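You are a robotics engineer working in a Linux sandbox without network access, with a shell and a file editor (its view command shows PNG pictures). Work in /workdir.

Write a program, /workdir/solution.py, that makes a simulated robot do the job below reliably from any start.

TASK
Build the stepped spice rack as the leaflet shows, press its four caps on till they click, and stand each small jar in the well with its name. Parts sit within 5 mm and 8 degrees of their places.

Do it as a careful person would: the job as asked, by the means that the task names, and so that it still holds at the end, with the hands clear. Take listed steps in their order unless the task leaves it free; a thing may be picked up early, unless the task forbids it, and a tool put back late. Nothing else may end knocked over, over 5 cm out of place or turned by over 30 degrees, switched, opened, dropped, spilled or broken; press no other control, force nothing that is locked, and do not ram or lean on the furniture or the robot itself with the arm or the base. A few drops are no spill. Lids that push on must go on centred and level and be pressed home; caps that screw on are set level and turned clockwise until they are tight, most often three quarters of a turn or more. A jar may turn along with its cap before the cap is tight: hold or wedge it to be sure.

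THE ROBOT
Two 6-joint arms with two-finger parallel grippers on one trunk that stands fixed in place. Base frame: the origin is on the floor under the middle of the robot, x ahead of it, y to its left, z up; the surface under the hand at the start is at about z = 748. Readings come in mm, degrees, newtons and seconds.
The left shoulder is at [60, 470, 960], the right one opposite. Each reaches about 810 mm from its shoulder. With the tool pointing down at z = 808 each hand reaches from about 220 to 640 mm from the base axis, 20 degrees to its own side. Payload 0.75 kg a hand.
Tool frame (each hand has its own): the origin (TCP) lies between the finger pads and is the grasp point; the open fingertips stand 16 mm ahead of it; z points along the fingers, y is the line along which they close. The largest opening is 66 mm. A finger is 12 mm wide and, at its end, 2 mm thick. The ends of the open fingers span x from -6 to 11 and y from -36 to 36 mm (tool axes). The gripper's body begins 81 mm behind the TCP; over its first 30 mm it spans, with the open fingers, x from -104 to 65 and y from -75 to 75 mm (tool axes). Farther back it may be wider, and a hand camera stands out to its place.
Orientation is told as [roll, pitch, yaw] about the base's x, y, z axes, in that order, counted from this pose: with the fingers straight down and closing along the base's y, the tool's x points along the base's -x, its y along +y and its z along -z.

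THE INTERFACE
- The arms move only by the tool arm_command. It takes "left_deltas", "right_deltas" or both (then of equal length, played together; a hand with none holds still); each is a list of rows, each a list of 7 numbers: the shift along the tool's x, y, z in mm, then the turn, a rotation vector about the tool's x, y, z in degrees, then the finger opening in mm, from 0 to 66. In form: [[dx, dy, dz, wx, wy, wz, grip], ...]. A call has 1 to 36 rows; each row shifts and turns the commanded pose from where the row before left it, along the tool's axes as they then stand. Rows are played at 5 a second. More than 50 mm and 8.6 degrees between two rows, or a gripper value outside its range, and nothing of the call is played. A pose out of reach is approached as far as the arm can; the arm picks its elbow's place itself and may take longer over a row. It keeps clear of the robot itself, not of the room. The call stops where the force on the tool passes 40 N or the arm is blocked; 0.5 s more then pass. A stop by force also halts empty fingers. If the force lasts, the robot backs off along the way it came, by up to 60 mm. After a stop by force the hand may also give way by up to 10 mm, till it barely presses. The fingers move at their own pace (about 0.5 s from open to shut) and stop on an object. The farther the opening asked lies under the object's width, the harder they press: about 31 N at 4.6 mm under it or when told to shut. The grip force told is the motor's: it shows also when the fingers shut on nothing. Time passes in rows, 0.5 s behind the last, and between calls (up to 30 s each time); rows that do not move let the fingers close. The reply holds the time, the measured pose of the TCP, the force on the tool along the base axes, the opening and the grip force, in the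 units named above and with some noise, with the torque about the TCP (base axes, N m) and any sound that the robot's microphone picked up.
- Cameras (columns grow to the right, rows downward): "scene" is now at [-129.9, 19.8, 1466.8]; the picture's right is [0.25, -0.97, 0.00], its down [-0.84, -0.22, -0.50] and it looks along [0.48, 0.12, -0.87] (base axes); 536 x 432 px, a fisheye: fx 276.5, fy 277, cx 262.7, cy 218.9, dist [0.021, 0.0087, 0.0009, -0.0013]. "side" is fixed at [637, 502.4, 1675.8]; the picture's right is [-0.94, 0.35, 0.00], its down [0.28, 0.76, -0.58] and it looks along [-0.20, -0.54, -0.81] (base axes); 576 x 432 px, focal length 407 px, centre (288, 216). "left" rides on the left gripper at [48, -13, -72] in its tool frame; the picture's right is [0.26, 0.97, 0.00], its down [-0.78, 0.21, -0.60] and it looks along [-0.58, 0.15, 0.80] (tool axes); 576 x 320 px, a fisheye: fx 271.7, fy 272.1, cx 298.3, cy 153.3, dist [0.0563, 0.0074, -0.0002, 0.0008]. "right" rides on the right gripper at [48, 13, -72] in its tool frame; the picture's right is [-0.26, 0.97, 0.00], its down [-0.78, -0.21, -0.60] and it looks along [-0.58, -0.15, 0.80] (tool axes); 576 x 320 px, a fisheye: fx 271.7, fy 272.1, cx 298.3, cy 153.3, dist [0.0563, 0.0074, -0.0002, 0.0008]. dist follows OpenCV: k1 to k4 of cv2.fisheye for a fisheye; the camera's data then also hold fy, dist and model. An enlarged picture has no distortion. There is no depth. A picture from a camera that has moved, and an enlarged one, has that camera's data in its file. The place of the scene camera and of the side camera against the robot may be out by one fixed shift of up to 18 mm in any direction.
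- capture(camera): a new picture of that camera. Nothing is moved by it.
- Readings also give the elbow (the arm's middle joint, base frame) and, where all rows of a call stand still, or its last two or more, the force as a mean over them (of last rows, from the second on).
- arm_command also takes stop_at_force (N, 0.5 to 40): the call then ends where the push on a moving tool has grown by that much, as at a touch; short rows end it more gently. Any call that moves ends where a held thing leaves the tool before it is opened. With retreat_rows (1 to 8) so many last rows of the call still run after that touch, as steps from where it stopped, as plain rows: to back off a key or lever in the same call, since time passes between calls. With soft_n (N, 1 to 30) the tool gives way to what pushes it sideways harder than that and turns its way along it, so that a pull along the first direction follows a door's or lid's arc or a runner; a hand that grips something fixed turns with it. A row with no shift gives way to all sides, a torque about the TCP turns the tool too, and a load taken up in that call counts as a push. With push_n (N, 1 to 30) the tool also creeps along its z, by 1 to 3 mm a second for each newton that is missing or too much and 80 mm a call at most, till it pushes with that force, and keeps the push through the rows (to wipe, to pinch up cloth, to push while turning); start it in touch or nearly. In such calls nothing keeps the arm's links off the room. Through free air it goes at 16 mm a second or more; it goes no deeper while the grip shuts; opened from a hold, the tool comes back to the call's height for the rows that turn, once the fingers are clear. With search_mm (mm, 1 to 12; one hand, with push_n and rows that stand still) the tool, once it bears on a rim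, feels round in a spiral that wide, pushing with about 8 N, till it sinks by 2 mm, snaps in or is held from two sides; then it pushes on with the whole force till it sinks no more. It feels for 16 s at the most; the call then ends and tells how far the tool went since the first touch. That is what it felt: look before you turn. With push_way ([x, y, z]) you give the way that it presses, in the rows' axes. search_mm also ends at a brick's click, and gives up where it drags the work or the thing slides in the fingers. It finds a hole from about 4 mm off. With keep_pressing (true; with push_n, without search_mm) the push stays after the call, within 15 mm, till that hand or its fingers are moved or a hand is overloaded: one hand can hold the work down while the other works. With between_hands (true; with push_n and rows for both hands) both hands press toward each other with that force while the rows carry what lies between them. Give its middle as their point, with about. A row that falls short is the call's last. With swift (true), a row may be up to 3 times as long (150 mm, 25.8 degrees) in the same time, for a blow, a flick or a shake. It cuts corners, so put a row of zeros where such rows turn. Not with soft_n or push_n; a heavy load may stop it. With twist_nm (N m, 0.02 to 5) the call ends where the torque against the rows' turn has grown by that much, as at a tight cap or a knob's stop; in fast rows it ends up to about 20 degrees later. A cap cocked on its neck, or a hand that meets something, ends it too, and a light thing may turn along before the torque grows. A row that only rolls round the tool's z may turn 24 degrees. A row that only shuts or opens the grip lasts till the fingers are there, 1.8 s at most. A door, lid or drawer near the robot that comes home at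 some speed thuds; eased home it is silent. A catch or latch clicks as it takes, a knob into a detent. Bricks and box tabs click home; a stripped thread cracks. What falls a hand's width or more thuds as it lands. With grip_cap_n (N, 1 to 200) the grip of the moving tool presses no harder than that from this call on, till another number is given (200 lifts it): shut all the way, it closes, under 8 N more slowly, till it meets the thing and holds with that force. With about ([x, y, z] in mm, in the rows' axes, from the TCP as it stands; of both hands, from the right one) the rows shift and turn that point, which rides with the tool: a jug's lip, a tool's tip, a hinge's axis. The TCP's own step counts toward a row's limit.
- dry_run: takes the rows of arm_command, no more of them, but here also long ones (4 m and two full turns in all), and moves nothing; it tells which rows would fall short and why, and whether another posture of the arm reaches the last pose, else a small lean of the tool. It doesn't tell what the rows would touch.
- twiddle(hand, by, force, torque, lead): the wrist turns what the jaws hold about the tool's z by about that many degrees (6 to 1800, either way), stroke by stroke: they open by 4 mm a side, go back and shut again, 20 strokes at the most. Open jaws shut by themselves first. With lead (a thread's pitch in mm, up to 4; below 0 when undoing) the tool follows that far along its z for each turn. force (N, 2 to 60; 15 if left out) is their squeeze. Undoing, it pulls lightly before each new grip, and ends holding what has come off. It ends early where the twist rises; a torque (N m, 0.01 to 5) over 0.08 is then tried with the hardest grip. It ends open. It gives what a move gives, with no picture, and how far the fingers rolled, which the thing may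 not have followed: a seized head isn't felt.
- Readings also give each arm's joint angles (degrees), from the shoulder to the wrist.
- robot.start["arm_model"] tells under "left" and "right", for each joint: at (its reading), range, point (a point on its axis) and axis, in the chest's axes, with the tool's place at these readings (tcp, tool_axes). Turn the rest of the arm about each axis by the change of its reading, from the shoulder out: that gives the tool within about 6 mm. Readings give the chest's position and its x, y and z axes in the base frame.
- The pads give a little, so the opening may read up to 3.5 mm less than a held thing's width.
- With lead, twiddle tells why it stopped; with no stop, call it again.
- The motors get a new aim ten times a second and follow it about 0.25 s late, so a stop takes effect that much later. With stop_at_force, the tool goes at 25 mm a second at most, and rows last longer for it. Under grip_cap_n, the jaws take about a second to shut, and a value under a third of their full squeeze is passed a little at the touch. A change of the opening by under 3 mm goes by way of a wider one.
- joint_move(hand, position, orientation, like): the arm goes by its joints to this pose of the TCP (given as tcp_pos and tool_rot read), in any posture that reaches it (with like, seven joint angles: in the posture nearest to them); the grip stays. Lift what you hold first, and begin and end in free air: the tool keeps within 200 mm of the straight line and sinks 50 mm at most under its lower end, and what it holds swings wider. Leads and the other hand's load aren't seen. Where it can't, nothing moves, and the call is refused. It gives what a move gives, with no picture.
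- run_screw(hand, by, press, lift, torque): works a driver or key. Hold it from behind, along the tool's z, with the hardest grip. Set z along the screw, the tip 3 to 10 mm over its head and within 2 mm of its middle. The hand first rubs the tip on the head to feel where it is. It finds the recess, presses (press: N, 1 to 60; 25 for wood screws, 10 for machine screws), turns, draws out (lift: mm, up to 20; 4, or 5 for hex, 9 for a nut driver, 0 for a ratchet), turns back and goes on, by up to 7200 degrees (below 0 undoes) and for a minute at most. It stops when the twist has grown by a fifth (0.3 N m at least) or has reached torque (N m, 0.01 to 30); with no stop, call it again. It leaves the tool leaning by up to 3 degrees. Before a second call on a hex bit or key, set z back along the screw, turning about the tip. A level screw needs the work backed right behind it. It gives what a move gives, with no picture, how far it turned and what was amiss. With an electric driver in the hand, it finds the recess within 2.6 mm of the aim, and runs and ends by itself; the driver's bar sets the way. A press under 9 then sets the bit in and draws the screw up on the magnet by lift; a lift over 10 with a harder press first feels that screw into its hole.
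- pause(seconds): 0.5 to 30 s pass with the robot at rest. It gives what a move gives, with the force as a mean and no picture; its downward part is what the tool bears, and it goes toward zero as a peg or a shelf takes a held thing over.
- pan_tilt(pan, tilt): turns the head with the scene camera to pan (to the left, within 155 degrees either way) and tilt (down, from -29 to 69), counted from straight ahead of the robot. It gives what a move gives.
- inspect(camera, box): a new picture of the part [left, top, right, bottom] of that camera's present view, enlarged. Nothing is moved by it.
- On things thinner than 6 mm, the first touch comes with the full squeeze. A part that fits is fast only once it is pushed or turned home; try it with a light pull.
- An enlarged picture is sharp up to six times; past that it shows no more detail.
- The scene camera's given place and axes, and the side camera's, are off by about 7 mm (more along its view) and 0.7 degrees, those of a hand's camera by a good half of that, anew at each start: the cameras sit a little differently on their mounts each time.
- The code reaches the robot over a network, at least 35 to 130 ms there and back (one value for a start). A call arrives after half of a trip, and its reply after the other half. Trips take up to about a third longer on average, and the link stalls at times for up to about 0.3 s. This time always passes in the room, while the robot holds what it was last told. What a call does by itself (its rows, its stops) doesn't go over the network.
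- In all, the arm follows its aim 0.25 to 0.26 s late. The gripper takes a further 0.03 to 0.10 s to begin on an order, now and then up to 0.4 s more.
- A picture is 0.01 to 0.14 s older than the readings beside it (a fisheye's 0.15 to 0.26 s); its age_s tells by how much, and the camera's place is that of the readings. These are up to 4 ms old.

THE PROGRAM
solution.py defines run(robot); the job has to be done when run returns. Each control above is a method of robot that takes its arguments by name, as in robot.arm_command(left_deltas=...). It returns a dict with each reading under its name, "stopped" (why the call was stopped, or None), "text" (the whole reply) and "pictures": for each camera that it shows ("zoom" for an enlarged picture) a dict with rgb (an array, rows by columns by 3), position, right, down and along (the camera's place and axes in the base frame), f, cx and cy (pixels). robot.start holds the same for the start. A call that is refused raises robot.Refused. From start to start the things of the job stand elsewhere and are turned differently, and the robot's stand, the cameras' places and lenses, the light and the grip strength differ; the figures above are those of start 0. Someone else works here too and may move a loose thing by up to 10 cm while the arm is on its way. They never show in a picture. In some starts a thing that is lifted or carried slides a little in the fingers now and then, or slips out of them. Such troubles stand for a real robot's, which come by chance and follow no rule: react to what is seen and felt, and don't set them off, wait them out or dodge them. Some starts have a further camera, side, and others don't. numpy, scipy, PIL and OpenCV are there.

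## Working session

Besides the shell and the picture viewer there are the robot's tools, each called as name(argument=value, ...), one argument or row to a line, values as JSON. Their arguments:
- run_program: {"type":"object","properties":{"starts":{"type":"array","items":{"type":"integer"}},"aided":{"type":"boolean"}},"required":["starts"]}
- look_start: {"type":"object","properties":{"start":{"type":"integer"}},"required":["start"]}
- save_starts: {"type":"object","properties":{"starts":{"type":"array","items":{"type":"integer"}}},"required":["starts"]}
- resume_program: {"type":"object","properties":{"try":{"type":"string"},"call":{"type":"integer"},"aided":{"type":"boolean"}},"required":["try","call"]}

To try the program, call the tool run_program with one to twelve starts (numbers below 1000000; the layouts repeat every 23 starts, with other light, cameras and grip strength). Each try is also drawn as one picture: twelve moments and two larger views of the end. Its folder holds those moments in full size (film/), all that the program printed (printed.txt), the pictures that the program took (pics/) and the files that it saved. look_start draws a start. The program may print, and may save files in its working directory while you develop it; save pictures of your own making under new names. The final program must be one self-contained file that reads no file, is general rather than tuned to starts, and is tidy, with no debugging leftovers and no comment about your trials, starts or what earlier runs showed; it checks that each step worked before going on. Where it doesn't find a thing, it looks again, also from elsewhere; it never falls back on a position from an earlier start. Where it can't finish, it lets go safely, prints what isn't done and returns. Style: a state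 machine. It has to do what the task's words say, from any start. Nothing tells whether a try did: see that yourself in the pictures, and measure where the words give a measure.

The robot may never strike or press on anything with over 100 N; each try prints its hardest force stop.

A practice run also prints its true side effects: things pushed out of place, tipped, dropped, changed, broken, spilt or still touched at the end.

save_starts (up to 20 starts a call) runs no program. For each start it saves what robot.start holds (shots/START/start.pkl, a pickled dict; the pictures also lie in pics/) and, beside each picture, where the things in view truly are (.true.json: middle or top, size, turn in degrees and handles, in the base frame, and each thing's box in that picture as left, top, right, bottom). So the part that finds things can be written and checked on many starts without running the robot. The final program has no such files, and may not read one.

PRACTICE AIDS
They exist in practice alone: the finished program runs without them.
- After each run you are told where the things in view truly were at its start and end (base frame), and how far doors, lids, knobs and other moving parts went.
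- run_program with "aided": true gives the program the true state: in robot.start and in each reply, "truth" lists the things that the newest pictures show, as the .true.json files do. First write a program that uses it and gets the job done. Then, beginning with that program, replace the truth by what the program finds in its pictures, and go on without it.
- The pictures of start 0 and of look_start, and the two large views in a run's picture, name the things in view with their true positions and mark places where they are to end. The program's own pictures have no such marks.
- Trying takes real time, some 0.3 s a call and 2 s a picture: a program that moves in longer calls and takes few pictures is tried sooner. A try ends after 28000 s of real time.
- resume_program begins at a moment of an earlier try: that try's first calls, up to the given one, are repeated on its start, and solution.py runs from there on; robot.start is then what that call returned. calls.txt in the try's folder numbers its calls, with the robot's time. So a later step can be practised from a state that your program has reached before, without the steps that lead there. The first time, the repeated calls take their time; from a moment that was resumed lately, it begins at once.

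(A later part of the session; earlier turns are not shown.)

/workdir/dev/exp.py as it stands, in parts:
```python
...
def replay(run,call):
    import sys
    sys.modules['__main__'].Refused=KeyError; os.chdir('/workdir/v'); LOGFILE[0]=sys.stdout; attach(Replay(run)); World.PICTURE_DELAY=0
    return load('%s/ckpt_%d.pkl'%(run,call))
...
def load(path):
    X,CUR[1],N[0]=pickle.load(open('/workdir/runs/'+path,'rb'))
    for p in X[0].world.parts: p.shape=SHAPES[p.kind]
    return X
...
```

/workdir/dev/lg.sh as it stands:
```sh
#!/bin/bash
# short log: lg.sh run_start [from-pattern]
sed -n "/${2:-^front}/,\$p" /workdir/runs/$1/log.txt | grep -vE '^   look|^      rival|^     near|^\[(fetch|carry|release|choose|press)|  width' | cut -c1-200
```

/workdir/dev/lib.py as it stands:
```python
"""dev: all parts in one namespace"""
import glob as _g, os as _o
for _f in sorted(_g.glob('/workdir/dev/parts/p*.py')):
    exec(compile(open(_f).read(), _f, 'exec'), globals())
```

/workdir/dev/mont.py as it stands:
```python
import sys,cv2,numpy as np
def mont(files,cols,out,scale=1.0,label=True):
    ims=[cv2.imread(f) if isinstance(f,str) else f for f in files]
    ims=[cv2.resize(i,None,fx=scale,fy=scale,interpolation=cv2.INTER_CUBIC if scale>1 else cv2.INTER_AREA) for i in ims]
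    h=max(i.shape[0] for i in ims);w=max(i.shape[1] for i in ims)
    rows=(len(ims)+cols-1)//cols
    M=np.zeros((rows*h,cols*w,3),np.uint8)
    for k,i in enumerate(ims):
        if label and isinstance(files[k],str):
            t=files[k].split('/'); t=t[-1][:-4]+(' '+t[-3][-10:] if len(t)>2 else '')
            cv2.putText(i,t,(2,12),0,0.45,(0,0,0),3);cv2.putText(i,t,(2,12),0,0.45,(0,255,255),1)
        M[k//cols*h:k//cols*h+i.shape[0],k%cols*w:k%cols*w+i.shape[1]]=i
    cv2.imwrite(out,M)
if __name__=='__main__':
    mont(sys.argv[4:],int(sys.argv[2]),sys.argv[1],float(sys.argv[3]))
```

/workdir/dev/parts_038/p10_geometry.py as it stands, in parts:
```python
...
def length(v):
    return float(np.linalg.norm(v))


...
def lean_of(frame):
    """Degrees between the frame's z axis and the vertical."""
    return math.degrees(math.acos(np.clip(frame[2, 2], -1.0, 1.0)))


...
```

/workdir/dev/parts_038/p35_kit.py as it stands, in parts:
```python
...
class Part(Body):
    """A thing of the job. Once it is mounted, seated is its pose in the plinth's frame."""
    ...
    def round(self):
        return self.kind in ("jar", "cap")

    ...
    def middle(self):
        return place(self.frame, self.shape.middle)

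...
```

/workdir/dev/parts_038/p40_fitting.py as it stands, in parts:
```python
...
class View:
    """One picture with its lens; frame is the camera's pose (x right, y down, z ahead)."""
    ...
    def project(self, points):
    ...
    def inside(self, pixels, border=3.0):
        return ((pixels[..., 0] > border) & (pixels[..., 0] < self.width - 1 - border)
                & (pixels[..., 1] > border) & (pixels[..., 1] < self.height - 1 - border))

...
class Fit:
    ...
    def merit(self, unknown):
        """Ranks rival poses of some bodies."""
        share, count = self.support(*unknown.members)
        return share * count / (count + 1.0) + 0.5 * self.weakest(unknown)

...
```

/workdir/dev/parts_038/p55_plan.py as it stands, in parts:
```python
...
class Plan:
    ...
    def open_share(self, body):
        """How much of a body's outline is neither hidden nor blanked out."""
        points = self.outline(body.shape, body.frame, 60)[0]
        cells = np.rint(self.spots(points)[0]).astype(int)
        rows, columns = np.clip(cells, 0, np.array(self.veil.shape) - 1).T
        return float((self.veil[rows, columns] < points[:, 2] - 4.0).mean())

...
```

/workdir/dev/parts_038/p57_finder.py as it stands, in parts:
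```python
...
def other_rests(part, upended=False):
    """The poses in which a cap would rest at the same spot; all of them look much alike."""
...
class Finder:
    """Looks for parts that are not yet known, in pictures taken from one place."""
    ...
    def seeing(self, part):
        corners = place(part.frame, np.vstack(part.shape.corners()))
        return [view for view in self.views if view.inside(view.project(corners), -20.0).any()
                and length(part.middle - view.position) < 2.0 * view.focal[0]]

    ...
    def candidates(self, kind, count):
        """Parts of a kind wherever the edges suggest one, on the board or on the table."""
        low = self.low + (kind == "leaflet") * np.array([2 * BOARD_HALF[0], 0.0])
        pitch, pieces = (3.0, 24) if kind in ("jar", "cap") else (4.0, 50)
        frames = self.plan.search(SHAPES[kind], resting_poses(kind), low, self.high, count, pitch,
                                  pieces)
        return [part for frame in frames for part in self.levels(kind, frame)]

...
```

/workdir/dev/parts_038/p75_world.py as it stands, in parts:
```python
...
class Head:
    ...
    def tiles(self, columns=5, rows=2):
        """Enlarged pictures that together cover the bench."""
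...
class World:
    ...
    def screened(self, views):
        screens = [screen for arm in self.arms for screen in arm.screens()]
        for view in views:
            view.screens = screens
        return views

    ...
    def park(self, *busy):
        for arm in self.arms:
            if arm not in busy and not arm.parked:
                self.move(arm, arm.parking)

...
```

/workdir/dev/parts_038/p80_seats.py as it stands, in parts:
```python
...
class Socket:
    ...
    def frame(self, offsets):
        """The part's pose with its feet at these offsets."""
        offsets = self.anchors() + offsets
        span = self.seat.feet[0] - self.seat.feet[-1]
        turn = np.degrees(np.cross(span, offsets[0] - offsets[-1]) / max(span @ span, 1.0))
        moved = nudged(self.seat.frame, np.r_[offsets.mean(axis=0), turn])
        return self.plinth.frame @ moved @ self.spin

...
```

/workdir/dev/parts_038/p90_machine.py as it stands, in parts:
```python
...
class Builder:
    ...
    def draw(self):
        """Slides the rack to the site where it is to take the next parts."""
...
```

```bash
cd /workdir; bash dev/lg.sh 038_start122 | head -50; echo ......; bash dev/lg.sh 038_start104 "STEP curry" | awk '/STEP poppy/{exit} 1' | tail -12;  bash dev/lg.sh 038_start104 "STEP dill" | cut -c1-140 | grep -v "hover miss"
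```

```text
front 0.50
missing {}
STEP left side cost 5.9 [('left', 565.0, 101.0)] grasp [ 8.  0. 58.] tilt 40
  before closing [ 2.92  1.79  1.62 -0.21  0.06 -0.31]
   STOP arm_command stopped in row 8 (left hand): the held thing left the tool; the commanded pose is now the measured one
  BUMPED stopped in row 8 (left hand): the held thing left the tool; the commanded pose is now the measured one
[recover call 53 t 144 cpu 41 real 286]
[search call 56 t 148 cpu 41 real 288]
  rack [(1.06, [-0.0, 0.0, -0.0]), (0.98, [0.6, -0.0, -0.0]), (0.98, [0.6, -0.0, -0.0])]
STEP left side cost 8.4 [('left', 565.0, 101.0)] grasp [-12.   0.  70.] tilt 50
  before closing [ 3.42  0.3  -0.07 -0.11  0.39 -0.38]
[insert call 76 t 181 cpu 49 real 349]
      own 1.12 0.85 33 w0.40
  hover miss 0 [[0.3, 0.0, -0.4], [0.3, 0.3, -0.8]]
  felt [[3.3, 0.4, 10.4], [3.3, -0.2, 9.4]]
      own 1.29 0.89 34 w0.63
  IN? True [[3.3, 1.1, 12.5], [3.4, 0.7, 7.7]]
[insert call 83 t 193 cpu 51 real 372]
      own 1.27 0.91 49 w0.57
  hover miss 0 [[-0.1, 0.3, 0.0], [-0.1, 0.1, 0.3]]
  felt [[3.3, 0.7, 8.0], [3.3, 0.2, 6.7]]
      own 1.26 0.89 31 w0.61
  IN? True [[3.3, 1.0, 10.4], [3.4, 0.4, 5.0]]
[insert call 90 t 206 cpu 52 real 395]
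      own 1.30 0.91 49 w0.63
  hover miss 0 [[0.6, -0.2, -1.2], [0.6, 0.4, -1.3]]
  felt [[2.9, 1.3, 9.8], [2.9, 1.7, 9.3]]
      own 1.24 0.86 32 w0.61
  IN? True [[3.3, 1.0, 8.9], [3.3, 1.2, 7.8]]
  sunk [[1.7, -0.4, 3.8], [1.7, 0.8, 2.3]]
[check call 99 t 220 cpu 53 real 417]
      own 1.38 0.91 172 w0.76
  STAYS [[0.8, -0.2, 0.2], [0.8, -0.4, -0.4]]
[search call 103 t 226 cpu 54 real 424]
  rack [(1.01, [-0.1, -0.3, -0.0]), (0.91, [0.5, -0.3, -0.0]), (0.91, [0.5, -0.3, -0.0])]
[search call 143 t 314 cpu 86 real 544]
  rack [(1.0, [-0.0, 0.0, -0.0]), (0.91, [0.6, -0.0, -0.0]), (0.59, [0.5, -11.5, -0.0])]
[search call 183 t 399 cpu 113 real 652]
  rack [(1.0, [0.0, 0.0, 0.0]), (0.91, [0.6, -0.0, 0.0]), (0.6, [0.5, -11.5, -0.0])]
[search call 223 t 483 cpu 141 real 756]
  rack [(1.01, [-0.0, -0.0, -0.0]), (0.91, [0.6, -0.0, -0.0]), (0.57, [0.5, -11.4, 0.0])]
[search call 263 t 574 cpu 172 real 863]
  rack [(1.01, [0.0, -0.0, 0.0]), (0.92, [0.6, -0.0, 0.0]), (0.6, [0.5, -11.5, -0.0])]
[search call 303 t 660 cpu 202 real 975]
  rack [(1.01, [-0.0, 0.0, 0.0]), (0.91, [0.6, -0.0, 0.0]), (0.59, [0.5, -11.4, -0.0])]
[search call 343 t 741 cpu 230 real 1131]
  rack [(1.01, [0.0, -0.0, -0.0]), (0.91, [0.6, -0.0, 0.0]), (0.6, [0.5, -11.4, -0.0])]
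[search call 383 t 826 cpu 260 real 1247]
  rack [(1.01, [0.0, -0.0, 0.0]), (0.92, [0.6, -0.0, 0.0]), (0.59, [0.5, -11.4, -0.0])]
[search call 423 t 914 cpu 293 real 1362]
......
      own 1.12 0.76 65 w0.54
STEP curry jar cost 5.4 [('left', 526.0, 260.0)] grasp [-1.  0. 73.] tilt 30
  before closing [ 0.53  2.3   0.3  -0.09 -0.11 -0.2 ]
[insert call 520 t 1020 cpu 114 real 1347]
      own 1.06 0.73 67 w0.48
  hover miss 0 [[0.4, -0.3, -0.3]]
  felt [[0.8, 1.0, 0.8]]
      own 1.04 0.71 47 w0.49
  IN? True [[-0.8, -0.7, 0.1]]
[check call 526 t 1031 cpu 115 real 1362]
      own 0.97 0.63 40 w0.50
  STAYS [[-0.2, -0.7, 0.1]]
STEP dill jar cost 15.5 [('right', 417.0, 83.0), ('left', 589.0, 259.0)] grasp [-1.  0. 73.] tilt 0
  before closing [ 0.5   0.19  0.38 -0.27  0.16 -0.24]
      own 1.01 0.68 55 w0.49
STEP dill jar cost 8.6 [('left', 589.0, 259.0)] grasp [ 4.  0. 72.] tilt 0
  before closing [-0.66 -1.3   0.01 -0.72 -0.47 -0.22]
   DRIFT [-4.9  -4.65 -6.22]
[insert call 675 t 1343 cpu 131 real 1701]
      own 0.68 0.51 48 w0.16
[insert call 677 t 1345 cpu 131 real 1705]
      own 0.62 0.44 53 w0.18
[insert call 680 t 1349 cpu 133 real 1711]
      own 0.62 0.43 52 w0.20
  felt [[-2.6, -1.1, 6.3]]
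      own 0.81 0.51 41 w0.42
  IN? True [[18.1, 7.9, 13.0]]
[insert call 689 t 1364 cpu 137 real 1746]
      own 1.19 0.80 80 w0.60
  felt [[-13.0, -0.9, 26.1]]
      own 1.15 0.76 74 w0.59
  IN? True [[-14.4, -0.3, 26.5]]
[insert call 698 t 1376 cpu 139 real 1778]
  felt [[-10.9, 0.9, 23.1]]
      own 1.06 0.77 75 w0.42
  IN? True [[-12.0, 1.6, 23.6]]
[insert call 707 t 1388 cpu 140 real 1808]
  felt [[-12.0, 1.5, 23.3]]
      own 1.09 0.79 78 w0.43
  IN? True [[-12.7, 2.2, 23.7]]
[insert call 716 t 1400 cpu 142 real 1836]
[recover call 716 t 1400 cpu 142 real 1836]
  rack [(0.86, [0.7, 0.3, -0.1]), (0.78, [0.7, 0.3, -0.1]), (0.51, [1.1, 11.2, 0.1])]
      own 1.16 0.77 75 w0.62
STEP dill jar cost 9.3 [('left', 587.0, 259.0)] grasp [ 3.  0. 73.] tilt 10
  before closing [ 0.44 -0.03  0.64  0.16 -0.05 -0.17]
[insert call 734 t 1429 cpu 144 real 1873]
  felt [[-0.7, 0.8, -0.3]]
      own 1.05 0.79 77 w0.34
  IN? True [[-0.4, 0.0, -0.5]]
[check call 742 t 1441 cpu 146 real 1893]
      own 1.11 0.75 60 w0.55
  STAYS [[-0.9, 2.8, -0.2]]
STEP paprika jar cost 18.3 [('right', 417.0, 83.0), ('left', 586.0, 208.0)] grasp [-1.  0. 73.] tilt 10
  before closing [ 0.1   0.27  0.49 -0.34 -0.15 -0.06]
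      own 1.11 0.76 60 w0.53
STEP paprika jar cost 11.1 [('left', 586.0, 208.0)] grasp [ 6.  0. 72.] tilt 10
  before closing [ 0.18 -0.1   0.46 -0.14 -0.26  0.05]
   DRIFT [ -1.29  -0.79 -10.11]
[insert call 766 t 1492 cpu 148 real 1943]
      own 1.15 0.78 70 w0.57
  felt [[0.5, -0.2, -0.3]]
      own 1.15 0.79 66 w0.56
  IN? True [[-2.2, 0.8, -0.4]]
[check call 772 t 1502 cpu 149 real 1959]
      own 1.20 0.78 53 w0.66
  STAYS [[-0.3, 0.3, -0.6]]
[search call 773 t 1502 cpu 149 real 1961]
  rack [(0.82, [-0.6, 1.1, 0.5]), (0.73, [-0.6, 1.1, 0.5]), (0.46, [-0.4, 10.7, 0.4])]
STEP salt jar cost 24.4 [('right', 417.0, 83.0), ('left', 584.0, 157.0)] grasp [-1.  0. 73.] tilt 10
  before closing [ 1.55  0.24  0.05 -0.12 -0.09 -0.17]
      own 1.06 0.71 57 w0.51
STEP salt jar cost 17.3 [('left', 584.0, 157.0)] grasp [ 6.  0. 72.] tilt 10
  before closing [-0.15  0.98  0.46 -0.19 -0.63  0.14]
[insert call 805 t 1562 cpu 155 real 2020]
      own 1.15 0.74 66 w0.63
  felt [[0.3, 0.4, 2.8]]
      own 1.09 0.69 61 w0.63
  IN? True [[-0.9, 0.6, 4.5]]
[insert call 812 t 1573 cpu 156 real 2035]
      own 1.02 0.71 69 w0.43
  felt [[2.8, 1.7, 1.4]]
      own 1.12 0.72 67 w0.63
  IN? True [[-0.5, 2.8, 2.0]]
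[check call 821 t 1587 cpu 159 real 2061]
      own 1.10 0.72 48 w0.60
  STAYS [[-1.0, -0.5, -0.0]]
[put_back call 822 t 1587 cpu 159 real 2063]
PUT BACK [-22. 100.   0.] left 0.375
  rack [(0.45, [-5.1, -0.9, 0.8]), (0.76, [-16.2, 12.2, 2.0]), (0.73, [-16.1, 12.3, 2.1])]
  left to go [-49.19  73.83  -0.23] -179.2654460782013
[put_back call 831 t 1612 cpu 160 real 2091]
PUT BACK [-16.38  74.46   0.  ] left 0.375
  rack [(0.48, [-1.4, -0.6, 1.1]), (0.43, [-23.1, 17.5, 1.7]), (0.72, [-13.1, 18.3, 2.0])]
  left to go [-46.08  19.67  -0.23] -177.01697474961077
[put_back call 839 t 1636 cpu 161 real 2118]
PUT BACK [-4.85 22.05  0.  ] left 0.375
  rack [(0.52, [-2.4, -0.7, 0.8]), (0.71, [-3.3, 9.6, 0.8]), (0.72, [-3.3, 9.5, 0.8])]
  left to go [-44.85   8.36  -0.23] -175.97189996461393
[put_back call 847 t 1657 cpu 162 real 2138]
[inspect call 847 t 1657 cpu 162 real 2138]
  rack [(0.8, [-0.1, 0.0, 0.1]), (0.72, [-0.1, 0.0, 0.1]), (0.5, [3.8, 0.8, 2.2])]
[finish call 848 t 1657 cpu 163 real 2140]
```

```bash
cd /workdir/dev; cat parts/p55_plan.py; sed -n 1,166p parts/p35_kit.py; cat > t56.py <<'E'
from exp import *
import sys
B,name=replay('038_start116',220); W=B.world
W.park(); tiles=W.screened(W.head.tiles())
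print(W.one('board').position)
F=Finder(tiles,W.parts)
for c in F.candidates('cap',17):
    m0=c.middle.copy(); m=F.merit(c,['cap'])
    if c.middle[0]<330 or m>0.2: print(m0.round(),c.middle.round(),round(lean_of(c.frame)),round(m,2),getattr(c,'why',None),round(F.plan.open_share(c),2))
E
python t56.py
```

```text
# ----------------------------------------------------------------------------------------------
# Searching pictures for a shape that may be anywhere
# ----------------------------------------------------------------------------------------------

class Plan:
    """The edges in pictures taken from one place, redrawn as a map at the board's level."""

    STEP, TURNS, CELL = 1.5, 8, 60
    HIDDEN = 0.3

    def __init__(self, views, low, high):
        self.views, self.eye, self.low = views, views[0].position, np.array(low, float)
        xs, ys = (np.arange(a, b, self.STEP) for a, b in zip(low, high))
        grid = np.stack(np.broadcast_arrays(xs[:, None], ys, BOARD_TOP), axis=-1)
        slopes, best = np.zeros((2, len(xs), len(ys), 3), np.float32), np.full(grid.shape[:2], 3.0)
        for view in views:
            pixels = view.project(grid)
            inset = np.minimum(pixels, (view.width - 1, view.height - 1) - pixels).min(axis=2)
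            tone, better = np.log(view.sample(view.tone, pixels)), inset > best
            for axis in (0, 1):
                slopes[axis][better] = cv2.Scharr(tone, -1, axis, 1 - axis, scale=1 / 32)[better]
            best = np.maximum(best, inset)
        power = [((slopes[0] * math.cos(a) + slopes[1] * math.sin(a)) ** 2).mean(axis=2)
                 for a in np.arange(self.TURNS) * math.pi / self.TURNS]
        self.edges = np.zeros((self.TURNS, len(xs), len(ys)), np.float32)
        for turn, edges in enumerate(self.edges):
            clear = np.sqrt(np.maximum(power[turn] - power[turn - self.TURNS // 2], 0.0))
            clear = np.maximum(clear - 0.7 * cv2.blur(clear, (9, 9)), 0.0)
            edges[:] = cv2.dilate(clear / (clear + 0.015), np.ones((3, 3)))
        self.veil = np.where(best > 3.0, -np.inf, np.inf).astype(np.float32)
        for body, margin in views[0].screens:
            self.cover(body, margin)

    def spots(self, points):
        """Map cells on which the points fall, and by how much their height magnifies them."""
        scale = (self.eye[2] - BOARD_TOP) / np.maximum(self.eye[2] - points[:, 2:], 5.0)
        return (self.eye[:2] + (points[:, :2] - self.eye[:2]) * scale - self.low) / self.STEP, scale

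    def cover(self, body, margin=1.5, wholly=False):
        """Notes below which height a known body hides things, or blanks its place out wholly."""
        for corners in body.shape.corners():
            points = place(body.frame, corners)
            hull = ConvexHull(points).equations
            (top, left), (bottom, right) = (np.clip(end(self.spots(points)[0], axis=0) + pad, 0,
                                                    self.veil.shape).astype(int)
                                            for end, pad in ((np.min, -3), (np.max, 4)))
            cells = np.mgrid[top:bottom, left:right].transpose(1, 2, 0) * self.STEP + self.low
            rays = np.concatenate([cells, np.full_like(cells[..., :1], BOARD_TOP)], -1) - self.eye
            rate = rays @ hull[:, :3].T + 1e-9
            share = (margin - hull[:, :3] @ self.eye - hull[:, 3]) / rate
            enter = np.where(rate < 0.0, share, -np.inf).max(axis=2)
            hit = enter < np.where(rate > 0.0, share, np.inf).min(axis=2)
            veil = self.veil[top:bottom, left:right]
            height = np.inf if wholly else self.eye[2] + enter * rays[..., 2]
            veil[hit] = np.maximum(veil, height)[hit]

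    def open_share(self, body):
        """How much of a body's outline is neither hidden nor blanked out."""
        points = self.outline(body.shape, body.frame, 60)[0]
        cells = np.rint(self.spots(points)[0]).astype(int)
        rows, columns = np.clip(cells, 0, np.array(self.veil.shape) - 1).T
        return float((self.veil[rows, columns] < points[:, 2] - 4.0).mean())

    def outline(self, shape, frame, pieces):
        """Middles and ends of the pieces of outline that face the camera."""
        eye = place(inverse(frame), self.eye)
        extent = length(np.subtract(*shape.bounds()))
        points, halves = shape.outline(eye, length(eye), 3.0 * extent / pieces)
        seen = ~shape.blocks(eye, points, -0.25)
        return place(frame, points[seen]), place(frame, (points + halves)[seen])

    def scores(self, shape, frame, offsets, pieces):
        """The mean edge strength under the outline, for each pair of offsets of the frame."""
        points, ends = self.outline(shape, frame, pieces)
        spots, scale = self.spots(points)
        along = self.spots(ends)[0] - spots
        turn = np.rint(np.arctan2(along[:, 0], -along[:, 1]) * self.TURNS / math.pi).astype(int)
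        rows, columns = (np.clip(np.rint(spots[:, [axis]] + scale * offsets[axis] / self.STEP), 0,
                                 self.veil.shape[axis] - 1).astype(int) for axis in (0, 1))
        cells = rows[:, :, None] * self.veil.shape[1] + columns[:, None, :]
        found = self.edges.take(cells + (turn % self.TURNS * self.veil.size)[:, None, None])
        found[self.veil.take(cells) > np.float32(points[:, 2, None, None] - 4.0)] = self.HIDDEN
        return found.mean(axis=0)

    def search(self, shape, rests, low, high, count, pitch=3.0, pieces=40):
        """The likeliest poses between low and high, of those that rests give at x = y = 0."""
        ticks = [np.arange(a, b, pitch) for a, b in zip(low, high)]
        found = []
        for xs, ys in itertools.product(*(np.array_split(t, math.ceil(len(t) / self.CELL))
                                          for t in ticks)):
            middle = np.array([xs.mean(), ys.mean(), 0.0])
            offsets = xs - middle[0], ys - middle[1]
            scores = np.array([self.scores(shape, shifted(rest, middle), offsets, pieces)
                               for rest in rests])
            top = scores.max(axis=0)
            for i, j in zip(*np.nonzero(top >= cv2.dilate(top, np.ones((5, 5))))):
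                found.append((top[i, j], rests[scores[:, i, j].argmax()], (xs[i], ys[j], 0.0)))
        found.sort(key=lambda entry: -entry[0])
        return [shifted(rest, offset) for _, rest, offset in found[:count]]
# ----------------------------------------------------------------------------------------------
# The kit. Each part's origin is the middle of its underside. In the finished rack x runs from
# the front to the back and y to the left.
# ----------------------------------------------------------------------------------------------

TABLE_TOP, BOARD_TOP = 748.0, 760.0
BOARD_HALF = np.array([169.7, 429.5])
HOLDERS = ((-105.0, 90.0), (-105.0, -90.0))
PLINTH_HEIGHT, GROOVE_DEPTH = 20.0, 12.0
SIDE_Y = 145.0
LOW_PEG, HIGH_PEG = (-42.4, 30.0), (21.0, 78.0)
PEG_HEIGHT = 24.0
SHELF_THICKNESS, WELL_DEPTH, WELL_PITCH = 14.0, 7.0, 51.0
RAIL_SEAT = (63.5, 105.0)
JAR_RADIUS, JAR_HEIGHT = 20.0, 70.0
CAP_RADIUS, CAP_HEIGHT = 9.0, 17.0
WEIGHTS = {"side": 0.7, "shelf": 1.3, "rail": 0.3, "jar": 0.7, "cap": 0.0}


def plinth_shape():
    shape = Shape().box((-88, -162, 0), (88, 162, PLINTH_HEIGHT))
    for y in (SIDE_Y, -SIDE_Y):
        shape.loop([(x, y + across, PLINTH_HEIGHT) for x, across in
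                    ((-75.6, -5.5), (75.6, -5.5), (75.6, 5.5), (-75.6, 5.5))])
    return shape


def side_shape():
    low, high = LOW_PEG[1], HIGH_PEG[1]
    shape = Shape().prism([(-75, 0), (75, 0), (75, 125), (69, 125), (69, 115), (58, 115), (58, 125),
                           (52, 125), (52, high), (-10, high), (-10, low), (-75, low)], -5, 5)
    for front, back, top in ((-75, 75, low), (-10, 75, high), (52, 75, 115), (52, 58, 125),
                             (69, 75, 125)):
        shape.box((front, -5, 0), (back, 5, top), outlined=False)
    for x, z in (LOW_PEG, HIGH_PEG):
        shape.drum(x, 0, 4.0, z, z + PEG_HEIGHT - 0.5).ring(x, 0, z + PEG_HEIGHT - 0.2, 3.5)
        shape.lathe(x, 0, [(4.0, z), (4.0, z + PEG_HEIGHT - 1.0)])
    return shape


def shelf_shape():
    shape = Shape().box((-28, -156, 0), (28, 156, SHELF_THICKNESS))
    for well in range(-2, 3):
        shape.ring(0, well * WELL_PITCH, SHELF_THICKNESS, 21.0)
    for y in (SIDE_Y, -SIDE_Y):
        shape.ring(0, y, SHELF_THICKNESS, 4.5)
    return shape


def rail_shape():
    inner, outer = SIDE_Y - 5.8, SIDE_Y + 5.8
    shape = Shape()
    for near, far, bottom in ((-158, 158, 10), (-inner, inner, 0), (outer, 158, 0),
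                              (-158, -outer, 0)):
        shape.box((-5, near, bottom), (5, far, 20), outlined=False)
    half = [(inner, 0), (inner, 10), (outer, 10), (outer, 0), (158, 0), (158, 20)]
    profile = half + [(-y, z) for y, z in reversed(half)]
    for x in (-5, 5):
        shape.loop([(x, y, z) for y, z in profile])
    shape.lines += [(np.array([-5.0, y, z]), np.array([5.0, y, z])) for y, z in profile]
    return shape


def jar_shape():
    spice, filling, lid, top = 18.3, 46.5, 56.2, 70.6
    shape = Shape().drum(0, 0, spice, 0, top).drum(0, 0, JAR_RADIUS, lid, top - 1.0)
    for z, radius in ((top, 19.0), (top, 17.5), (lid, JAR_RADIUS), (filling, spice), (3.0, spice)):
        shape.ring(0, 0, z, radius)
    shape.lathe(0, 0, [(spice, 3.0), (spice, filling)])
    return shape.lathe(0, 0, [(JAR_RADIUS, lid), (JAR_RADIUS, top - 1.0), (19.0, top)])


def cap_shape():
    shoulder, crown, foot = 12.3, 6.05, 8.8
    shape = Shape().drum(0, 0, CAP_RADIUS, 0, shoulder).drum(0, 0, crown, 0, CAP_HEIGHT)
    shape.ring(0, 0, CAP_HEIGHT, crown).ring(0, 0, 0, foot)
    return shape.lathe(0, 0, [(foot, 0), (CAP_RADIUS, shoulder), (crown, CAP_HEIGHT)])


def board_shape():
    """The work board, from the middle of its top, with the two holders for the sides."""
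    shape = Shape().box((*-BOARD_HALF, TABLE_TOP - BOARD_TOP), (*BOARD_HALF, 0))
    for x, y in HOLDERS:
        for near in (-16.0, 5.6):
            shape.box((x + near, y - 30, 0), (x + near + 10.4, y + 30, 13))
    return shape


def leaflet_shape():
    """The leaflet on its easel, from the middle of its lower edge."""
    half, depth, height = 212.0, 140.0, 275.0
    shape = Shape().line((0, -half, 3), (0, half, 3))
    for y in (half, -half):
        shape.line((0, y, 3), (depth / 3, y, height / 3 + 2))
    for step in np.arange(8) / 8:
        shape.box((depth * step + 2, -half, 0), (depth + 20, half, height * step + 3), False)
    return shape


SHAPES = {"plinth": plinth_shape(), "side": side_shape(), "shelf": shelf_shape(),
          "rail": rail_shape(), "jar": jar_shape(), "cap": cap_shape(), "board": board_shape(),
          "leaflet": leaflet_shape()}


class Part(Body):
    """A thing of the job. Once it is mounted, seated is its pose in the plinth's frame."""

    def __init__(self, kind, frame, name="", shape=None):
        super().__init__(shape or SHAPES[kind], frame, name or kind)
        self.kind = kind
        self.seated = None

    @property
    def mounted(self):
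        return self.seated is not None

    @property
    def loose(self):
        return self.kind in WEIGHTS and not self.mounted

    @property
    def round(self):
        return self.kind in ("jar", "cap")

    @property
    def middle(self):
        return place(self.frame, self.shape.middle)

    @property
    def lowest(self):
        return place(self.frame, np.vstack(self.shape.corners()))[:, 2].min()

    @property
    def upright(self):
        return lean_of(self.frame) < 30.0

    def overlaps(self, other):
        """Whether the two reach well into each other."""
        low, high = self.shape.bounds()
        points = np.vstack([box_points(low + 4.0, high - 4.0, 5.0), self.shape.middle])
        points = points[self.shape.distance(points) < -3.0]
        points = place(inverse(other.frame) @ self.frame, points)
        return other.kind != "board" and bool((other.shape.distance(points) < -1.0).any())

    def doubt(self, shift, turn, frame=None):
        """The spread of the pose, about a frame or else in world axes about the part's middle."""
        frame = pose(self.middle) if frame is None else frame
        scatter = own_spread(frame, shift, turn)
        if self.round:
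            scatter[3:] -= np.outer(self.frame[:3, 2], self.frame[:3, 2]) @ scatter[3:]
        return [self], np.where(np.abs(scatter) > 1e-6, scatter, 0.0), frame[:3, 3]

    def lookalikes(self):
        """Poses that look much like the present one: those of a rail moved lengthwise."""
        return [self.frame @ pose((0, way, 0)) for way in (-8.0, -4.0, 4.0, 8.0)
                if self.kind == "rail"]

    def resting_doubt(self):
        """The doubt about a loose part that has not been seen from nearby."""
        if self.round:
            return self.doubt((3.0, 3.0, 0.7), (0.0, 0.0, 5.0))
        shift = {"rail": (2.5, 6.0, 0.7), "shelf": (3.0, 3.0, 1.5), "side": (3.0, 3.0, 0.7)}
        turn = {"rail": (0.5, 0.0, 1.5), "shelf": (0.5, 3.0, 1.5), "side": (2.0, 0.5, 1.5)}
        return self.doubt(shift[self.kind], turn[self.kind], self.frame)


[472.32  76.19 760.  ]
[ 279. -241.  756.] [ 278. -240.  756.] 0 0.46 (0.4592391304347826, np.float64(0.0)) 1.0
[849. 287. 757.] [848. 285. 757.] 90 0.22 (0.6, np.float64(7.062693260226188)) 0.85
[311. 273. 768.] [309. 274. 768.] 0 0.01 (0.4801136363636364, np.float64(10.891322302608431)) 0.78
```

```bash
cd /workdir/dev; cat > t56.py <<'E'
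from exp import *
import sys
from mont import mont
B,name=replay('038_start116',220); W=B.world
W.park(); tiles=W.screened(W.head.tiles())
F=Finder(tiles,W.parts)
c=[c for c in F.candidates('cap',17) if c.middle[0]<290][0]; F.merit(c,['cap'])
res=[]
for f in other_rests(c,True):
    p=Part('cap',f); m=F.merit(p,['cap']); res.append((m,p)); print(p.middle.round(),round(lean_of(p.frame)),p.frame[:3,2].round(1),round(m,2),getattr(p,'why',None))
ims=[]
v=F.seeing(c)[0]
for b in ([],[c],[max(res,key=lambda r:r[0])[1]]):
    u,w=v.project(c.middle).astype(int); ims.append(cv2.resize(draw(v,b)[w-35:w+35,u-35:u+35],(280,280),interpolation=cv2.INTER_CUBIC))
import glob,json
for j in sorted(glob.glob('/workdir/runs/038_start116/pics/*.json'),key=lambda p:int(p.split('/')[-1].split('_')[0]))[:45]:
    d=json.load(open(j))
    if 'position' not in d: continue
    d['rgb']=cv2.imread(j[:-4]+'png')[:,:,::-1]; v=View(d); px=v.project(c.middle); dist=length(c.middle-v.position)
    r=int(22*v.focal[0]/dist)
    if v.inside(px[None],r).all() and r>12:
        u,w=px.astype(int); ims.append(cv2.resize(cv2.imread(j[:-4]+'png')[w-r:w+r,u-r:u+r],(280,280),interpolation=cv2.INTER_CUBIC)); print(j[-16:],dist)
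mont(ims,5,'/workdir/v/a1.png')
E
python t56.py
```

```text
[ 278. -240.  756.] 0 [0. 0. 1.] 0.5 (0.5012787723785167, np.float64(0.0))
[ 277. -239.  757.] 90 [1.  0.1 0. ] 0.36 (0.4592391304347826, np.float64(0.38896343218481005))
[ 279. -241.  757.] 90 [0.8 0.5 0. ] 0.31 (0.41156462585034015, np.float64(0.5313470587476173))
[ 278. -240.  757.] 90 [0.5 0.9 0. ] 0.0 None
[ 278. -240.  757.] 90 [-0.1  1.   0. ] 0.34 (0.43636363636363634, np.float64(0.406472739539701))
[ 278. -240.  757.] 90 [-0.5  0.8  0. ] 0.0 None
[ 278. -240.  757.] 90 [-0.8  0.6  0. ] 0.0 None
[ 279. -240.  757.] 90 [-1.  0.  0.] 0.34 (0.43636363636363634, np.float64(0.9915854411191514))
[ 278. -240.  757.] 90 [-0.8 -0.6  0. ] 0.0 None
[ 277. -240.  757.] 90 [-0.6 -0.8  0. ] 0.42 (0.5208333333333334, np.float64(0.136864629478717))
[ 276. -241.  757.] 90 [-0. -1.  0.] 0.34 (0.43636363636363634, np.float64(0.22539191770365158))
[ 278. -239.  757.] 90 [ 0.5 -0.9  0. ] 0.38 (0.4801136363636364, np.float64(0.5361764653738031))
[ 277. -239.  757.] 90 [ 0.9 -0.5  0. ] 0.4 (0.5012787723785167, np.float64(1.1714307523822867))
[ 279. -239.  756.] 180 [ 0.  0. -1.] 0.0 None
cs/014_zoom.json 860.2705241756669
s/042_right.json 368.58756469089064
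s/047_right.json 289.4510341386045
s/049_right.json 405.1986899238943
s/052_right.json 315.0347945321697
s/097_right.json 362.5229439862202
s/104_right.json 348.3354355770753
```

View /workdir/v/a1.png

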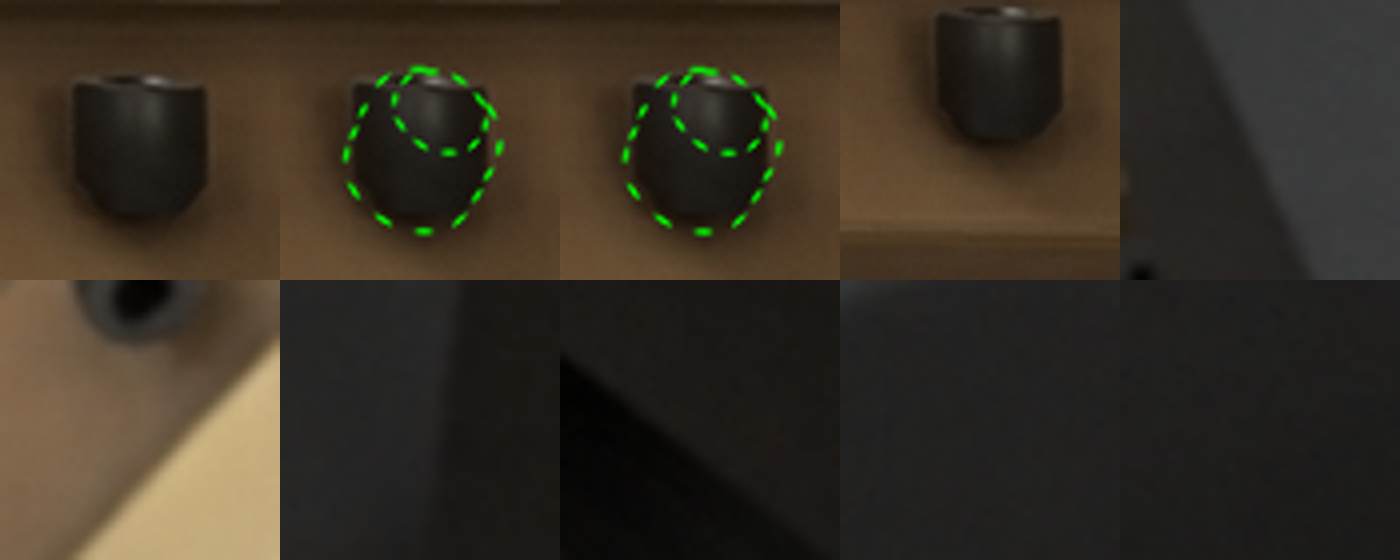

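```bash
cd /workdir; for r in runs/0{33,38}_*; do grep -a -E "^(STEP|ASIDE).*cap" $r/log.txt | grep -a -v -E "grasp \[ *-?[0-9]\. +-?0\. +2[0-9]\.\]" | grep -a STEP | sed "s|^|$r |" | cut -c1-190; done; echo; bash dev/lg.sh 038_start113 "ASIDE sumac" | awk '/STEP rail/{exit} 1' | cut -c1-180; echo; bash dev/lg.sh 038_start130 "STEP right cap of the dark" | awk '/STEP rail/{exit} 1' | cut -c1-180
```

```text
runs/033_start105 STEP left cap of the light shelf cost 8.8 [('left', 446.0, 147.0)] grasp [-9.  0. 19.] tilt 60
runs/033_start112 STEP right cap of the dark shelf cost 15.8 [('right', 447.0, -552.0), ('right', 537.0, -174.0)] grasp [-14.   0.   9.] tilt 60
runs/038_start113 STEP right cap of the dark shelf cost 18.3 [('right', 552.0, -545.0), ('right', 553.0, -115.0)] grasp [-14.   0.   6.] tilt 60
runs/038_start113 STEP right cap of the dark shelf cost 18.4 [('right', 552.0, -545.0), ('right', 553.0, -115.0)] grasp [-14.   0.   6.] tilt 60
runs/038_start113 STEP right cap of the dark shelf cost 18.4 [('right', 552.0, -545.0), ('right', 553.0, -115.0)] grasp [-14.   0.   6.] tilt 60
runs/038_start113 STEP right cap of the dark shelf cost 18.3 [('right', 552.0, -545.0), ('right', 553.0, -115.0)] grasp [-14.   0.   6.] tilt 60
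runs/038_start113 STEP right cap of the dark shelf cost 18.3 [('right', 552.0, -545.0), ('right', 553.0, -115.0)] grasp [-14.   0.   6.] tilt 60
runs/038_start120 STEP right cap of the dark shelf cost 12.1 [('right', 581.0, -99.0)] grasp [10.  0. 18.] tilt 30

ASIDE sumac [ 616. -377.  760.] [('right', 558.0, -353.0)]
  before closing [-0.72  0.02 -1.42 -0.42 -0.11  0.09]
      own 1.17 0.78 67 w0.60
STEP right cap of the dark shelf cost 18.3 [('right', 552.0, -545.0), ('right', 553.0, -115.0)] grasp [-14.   0.   6.] tilt 60
      own 1.18 0.83 24 w0.58
STEP right cap of the dark shelf cost 18.4 [('right', 552.0, -545.0), ('right', 553.0, -115.0)] grasp [-14.   0.   6.] tilt 60
      own 1.14 0.77 23 w0.61
STEP right cap of the dark shelf cost 18.4 [('right', 552.0, -545.0), ('right', 553.0, -115.0)] grasp [-14.   0.   6.] tilt 60
      own 1.09 0.76 22 w0.52
STEP right cap of the dark shelf cost 18.3 [('right', 552.0, -545.0), ('right', 553.0, -115.0)] grasp [-14.   0.   6.] tilt 60
      own 1.16 0.79 23 w0.60
STEP right cap of the dark shelf cost 18.3 [('right', 552.0, -545.0), ('right', 553.0, -115.0)] grasp [-14.   0.   6.] tilt 60
      own 1.11 0.76 22 w0.57
  before closing [-1.89  0.32  0.36  0.25 -0.16 -0.01]
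STEP right cap of the dark shelf cost 7.5 [('right', 553.0, -115.0)] grasp [-8.  0. 20.] tilt 60
  before closing [ 0.43 -0.97  0.69  0.16  0.14 -0.14]
[insert call 308 t 603 cpu 98 real 856]
  hover miss 0 [[0.8, -0.9, 0.7]]
  hover miss 0 [[-0.3, -0.2, -1.6]]
  felt [[1.1, 2.3, 8.9]]
  IN? True [[6.7, -0.1, 9.8]]
[insert call 314 t 610 cpu 99 real 868]
  hover miss 0 [[0.6, 0.9, 0.2]]
  felt [[-0.4, 0.1, 1.3]]
  IN? True [[1.5, -0.2, 1.9]]
[check call 320 t 618 cpu 99 real 882]
  STAYS [[0.7, -0.3, 1.3]]
PRESS right cap of the dark shelf right 0.2 1
  press 8.0 [-1.19  0.6  -1.01] [-2.1 -0.4  9. ]
  press 14.0 [-0.99  0.21 -1.17] [-2.1 -2.  13.7]
  press 20.0 [-1.08  0.11 -1.29] [-11.   -7.8  14.1]
  press 26.0 [-1.18  0.01 -1.39] [-1.  -0.5 21. ]
  press 8.0 [-1.71  0.73 -1.  ] [0.3 1.1 9.4]
  press 14.0 [-1.62  1.14 -1.09] [ 3.1  3.2 14.6]
  press 20.0 [-1.33  1.95 -1.28] [-0.5 -0.2 16.8]
  press 26.0 [-1.72  1.13 -1.3 ] [-11.5  -8.3  17.3]
  press 8.0 [-1.95 -0.32 -1.21] [-13.9  -9.7   6.7]
  press 14.0 [-1.95 -0.23 -1.32] [-3.4 -3.6 13.5]
  press 20.0 [-1.56  0.39 -1.29] [ 1.5  1.3 18.2]
  press 26.0 [-1.85 -0.02 -1.41] [-0.4 -0.5 21.4]
  press 8.0 [-1.49  0.82 -1.23] [-3.1 -2.2  9. ]
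  press 14.0 [-1.48  0.42 -1.63] [-2.  -0.9 12.3]
  press 20.0 [-1.19  0.73 -1.72] [ 4.7  3.6 19.6]
  press 26.0 [-1.09  0.74 -1.8 ] [-2.2 -2.1 20.5]
  press 8.0 [-0.39 -0.02 -0.57] [ 3.2  1.4 10.2]
   TEXT heard: snap
  press 14.0 [ 0.63 -1.32 -1.34] [-6.6 -6.  11.7]

STEP right cap of the dark shelf cost 5.8 [('left', 500.0, 258.0)] grasp [ 4.  0. 22.] tilt 0
  before closing [-0.24  0.38  1.07 -0.24  0.06  0.07]
[insert call 216 t 457 cpu 91 real 743]
  hover miss 0 [[-1.0, 0.5, 3.9]]
  hover miss 0 [[0.1, 0.1, -1.1]]
  felt [[-1.5, 1.0, 8.3]]
  IN? True [[-2.4, 2.4, 7.6]]
[insert call 222 t 464 cpu 91 real 754]
      own 1.16 0.77 17 w0.67
  hover miss 0 [[0.6, 0.2, -1.1]]
  felt [[-0.6, 0.7, 5.9]]
      own 1.08 0.79 15 w0.48
  IN? True [[-2.5, 0.1, 7.0]]
[insert call 227 t 471 cpu 92 real 765]
  hover miss 0 [[-0.3, 0.6, -0.6]]
  felt [[-1.9, 2.9, 6.9]]
  IN? True [[-3.0, 3.6, 6.7]]
[recover call 232 t 477 cpu 93 real 775]
  rack [(0.95, [0.8, -1.0, 0.4]), (0.88, [0.7, -1.0, 0.4]), (0.87, [0.7, -1.0, 0.4])]
STEP right cap of the dark shelf cost 5.8 [('left', 499.0, 258.0)] grasp [ 2.  0. 23.] tilt 10
  before closing [-0.56  1.11  1.48  0.13  0.03  0.24]
[insert call 250 t 512 cpu 94 real 810]
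  hover miss 0 [[-0.0, -0.8, 0.3]]
  felt [[-2.1, 0.9, 6.8]]
  IN? True [[-3.2, -1.8, 6.3]]
[insert call 255 t 518 cpu 95 real 819]
  hover miss 0 [[-0.0, 0.8, -0.1]]
  felt [[0.1, 2.0, 6.5]]
  IN? True [[0.5, 2.6, 6.4]]
[recover call 260 t 524 cpu 95 real 829]
  rack [(0.96, [0.8, -1.3, 0.1]), (0.88, [0.6, -1.4, 0.1]), (0.88, [0.6, -1.4, 0.1])]
STEP right cap of the dark shelf cost 5.8 [('left', 499.0, 258.0)] grasp [ 2.  0. 23.] tilt 10
  before closing [ 0.64 -0.26 -0.14  0.24  0.28  0.44]
[insert call 278 t 560 cpu 97 real 866]
      own 1.17 0.87 13 w0.53
  hover miss 0 [[-0.0, 0.2, 0.2]]
  felt [[-3.7, 0.9, 6.6]]
  IN? True [[-4.6, -1.3, 7.1]]
[recover call 283 t 566 cpu 98 real 878]
  rack [(0.97, [0.7, -0.3, -0.2]), (0.88, [0.6, -0.3, -0.2]), (0.88, [0.6, -0.4, -0.2])]
STEP right cap of the dark shelf cost 5.9 [('left', 499.0, 258.0)] grasp [ 0.  0. 23.] tilt 20
  before closing [ 1.43  0.95  1.57  0.25 -0.05  0.2 ]
[insert call 301 t 597 cpu 99 real 912]
  hover miss 0 [[-0.3, -0.4, -0.0]]
  felt [[-0.4, 1.5, 8.3]]
  IN? True [[-1.4, -0.5, 8.2]]
[insert call 306 t 603 cpu 100 real 923]
  hover miss 0 [[0.0, 0.3, -1.2]]
  felt [[-1.4, 3.4, 8.3]]
  IN? True [[-2.6, 2.3, 8.6]]
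[insert call 311 t 609 cpu 100 real 934]
  hover miss 0 [[0.1, 0.2, -0.5]]
  felt [[-1.3, 0.1, 8.7]]
      own 1.17 0.81 13 w0.64
  IN? True [[-2.9, -1.5, 8.3]]
[recover call 316 t 616 cpu 101 real 946]
  rack [(0.96, [1.9, 0.2, -0.4]), (0.88, [1.8, 0.2, -0.4]), (0.88, [1.8, 0.2, -0.4])]
STEP right cap of the dark shelf cost 6.2 [('left', 500.0, 258.0)] grasp [-2.  0. 23.] tilt 30
  before closing [1.42 0.69 0.49 0.32 0.15 0.18]
[insert call 333 t 640 cpu 102 real 976]
  hover miss 0 [[0.2, -0.4, 0.6]]
  felt [[2.3, 4.2, 3.7]]
  IN? True [[0.8, 1.8, 1.2]]
[check call 339 t 648 cpu 103 real 988]
  STAYS [[1.3, 1.5, 1.0]]
PRESS right cap of the dark shelf left 0.0 1
   TEXT heard: snap
  press 8.0 [0.84 0.04 2.47] [ 1.6 -2.  15.5]
```

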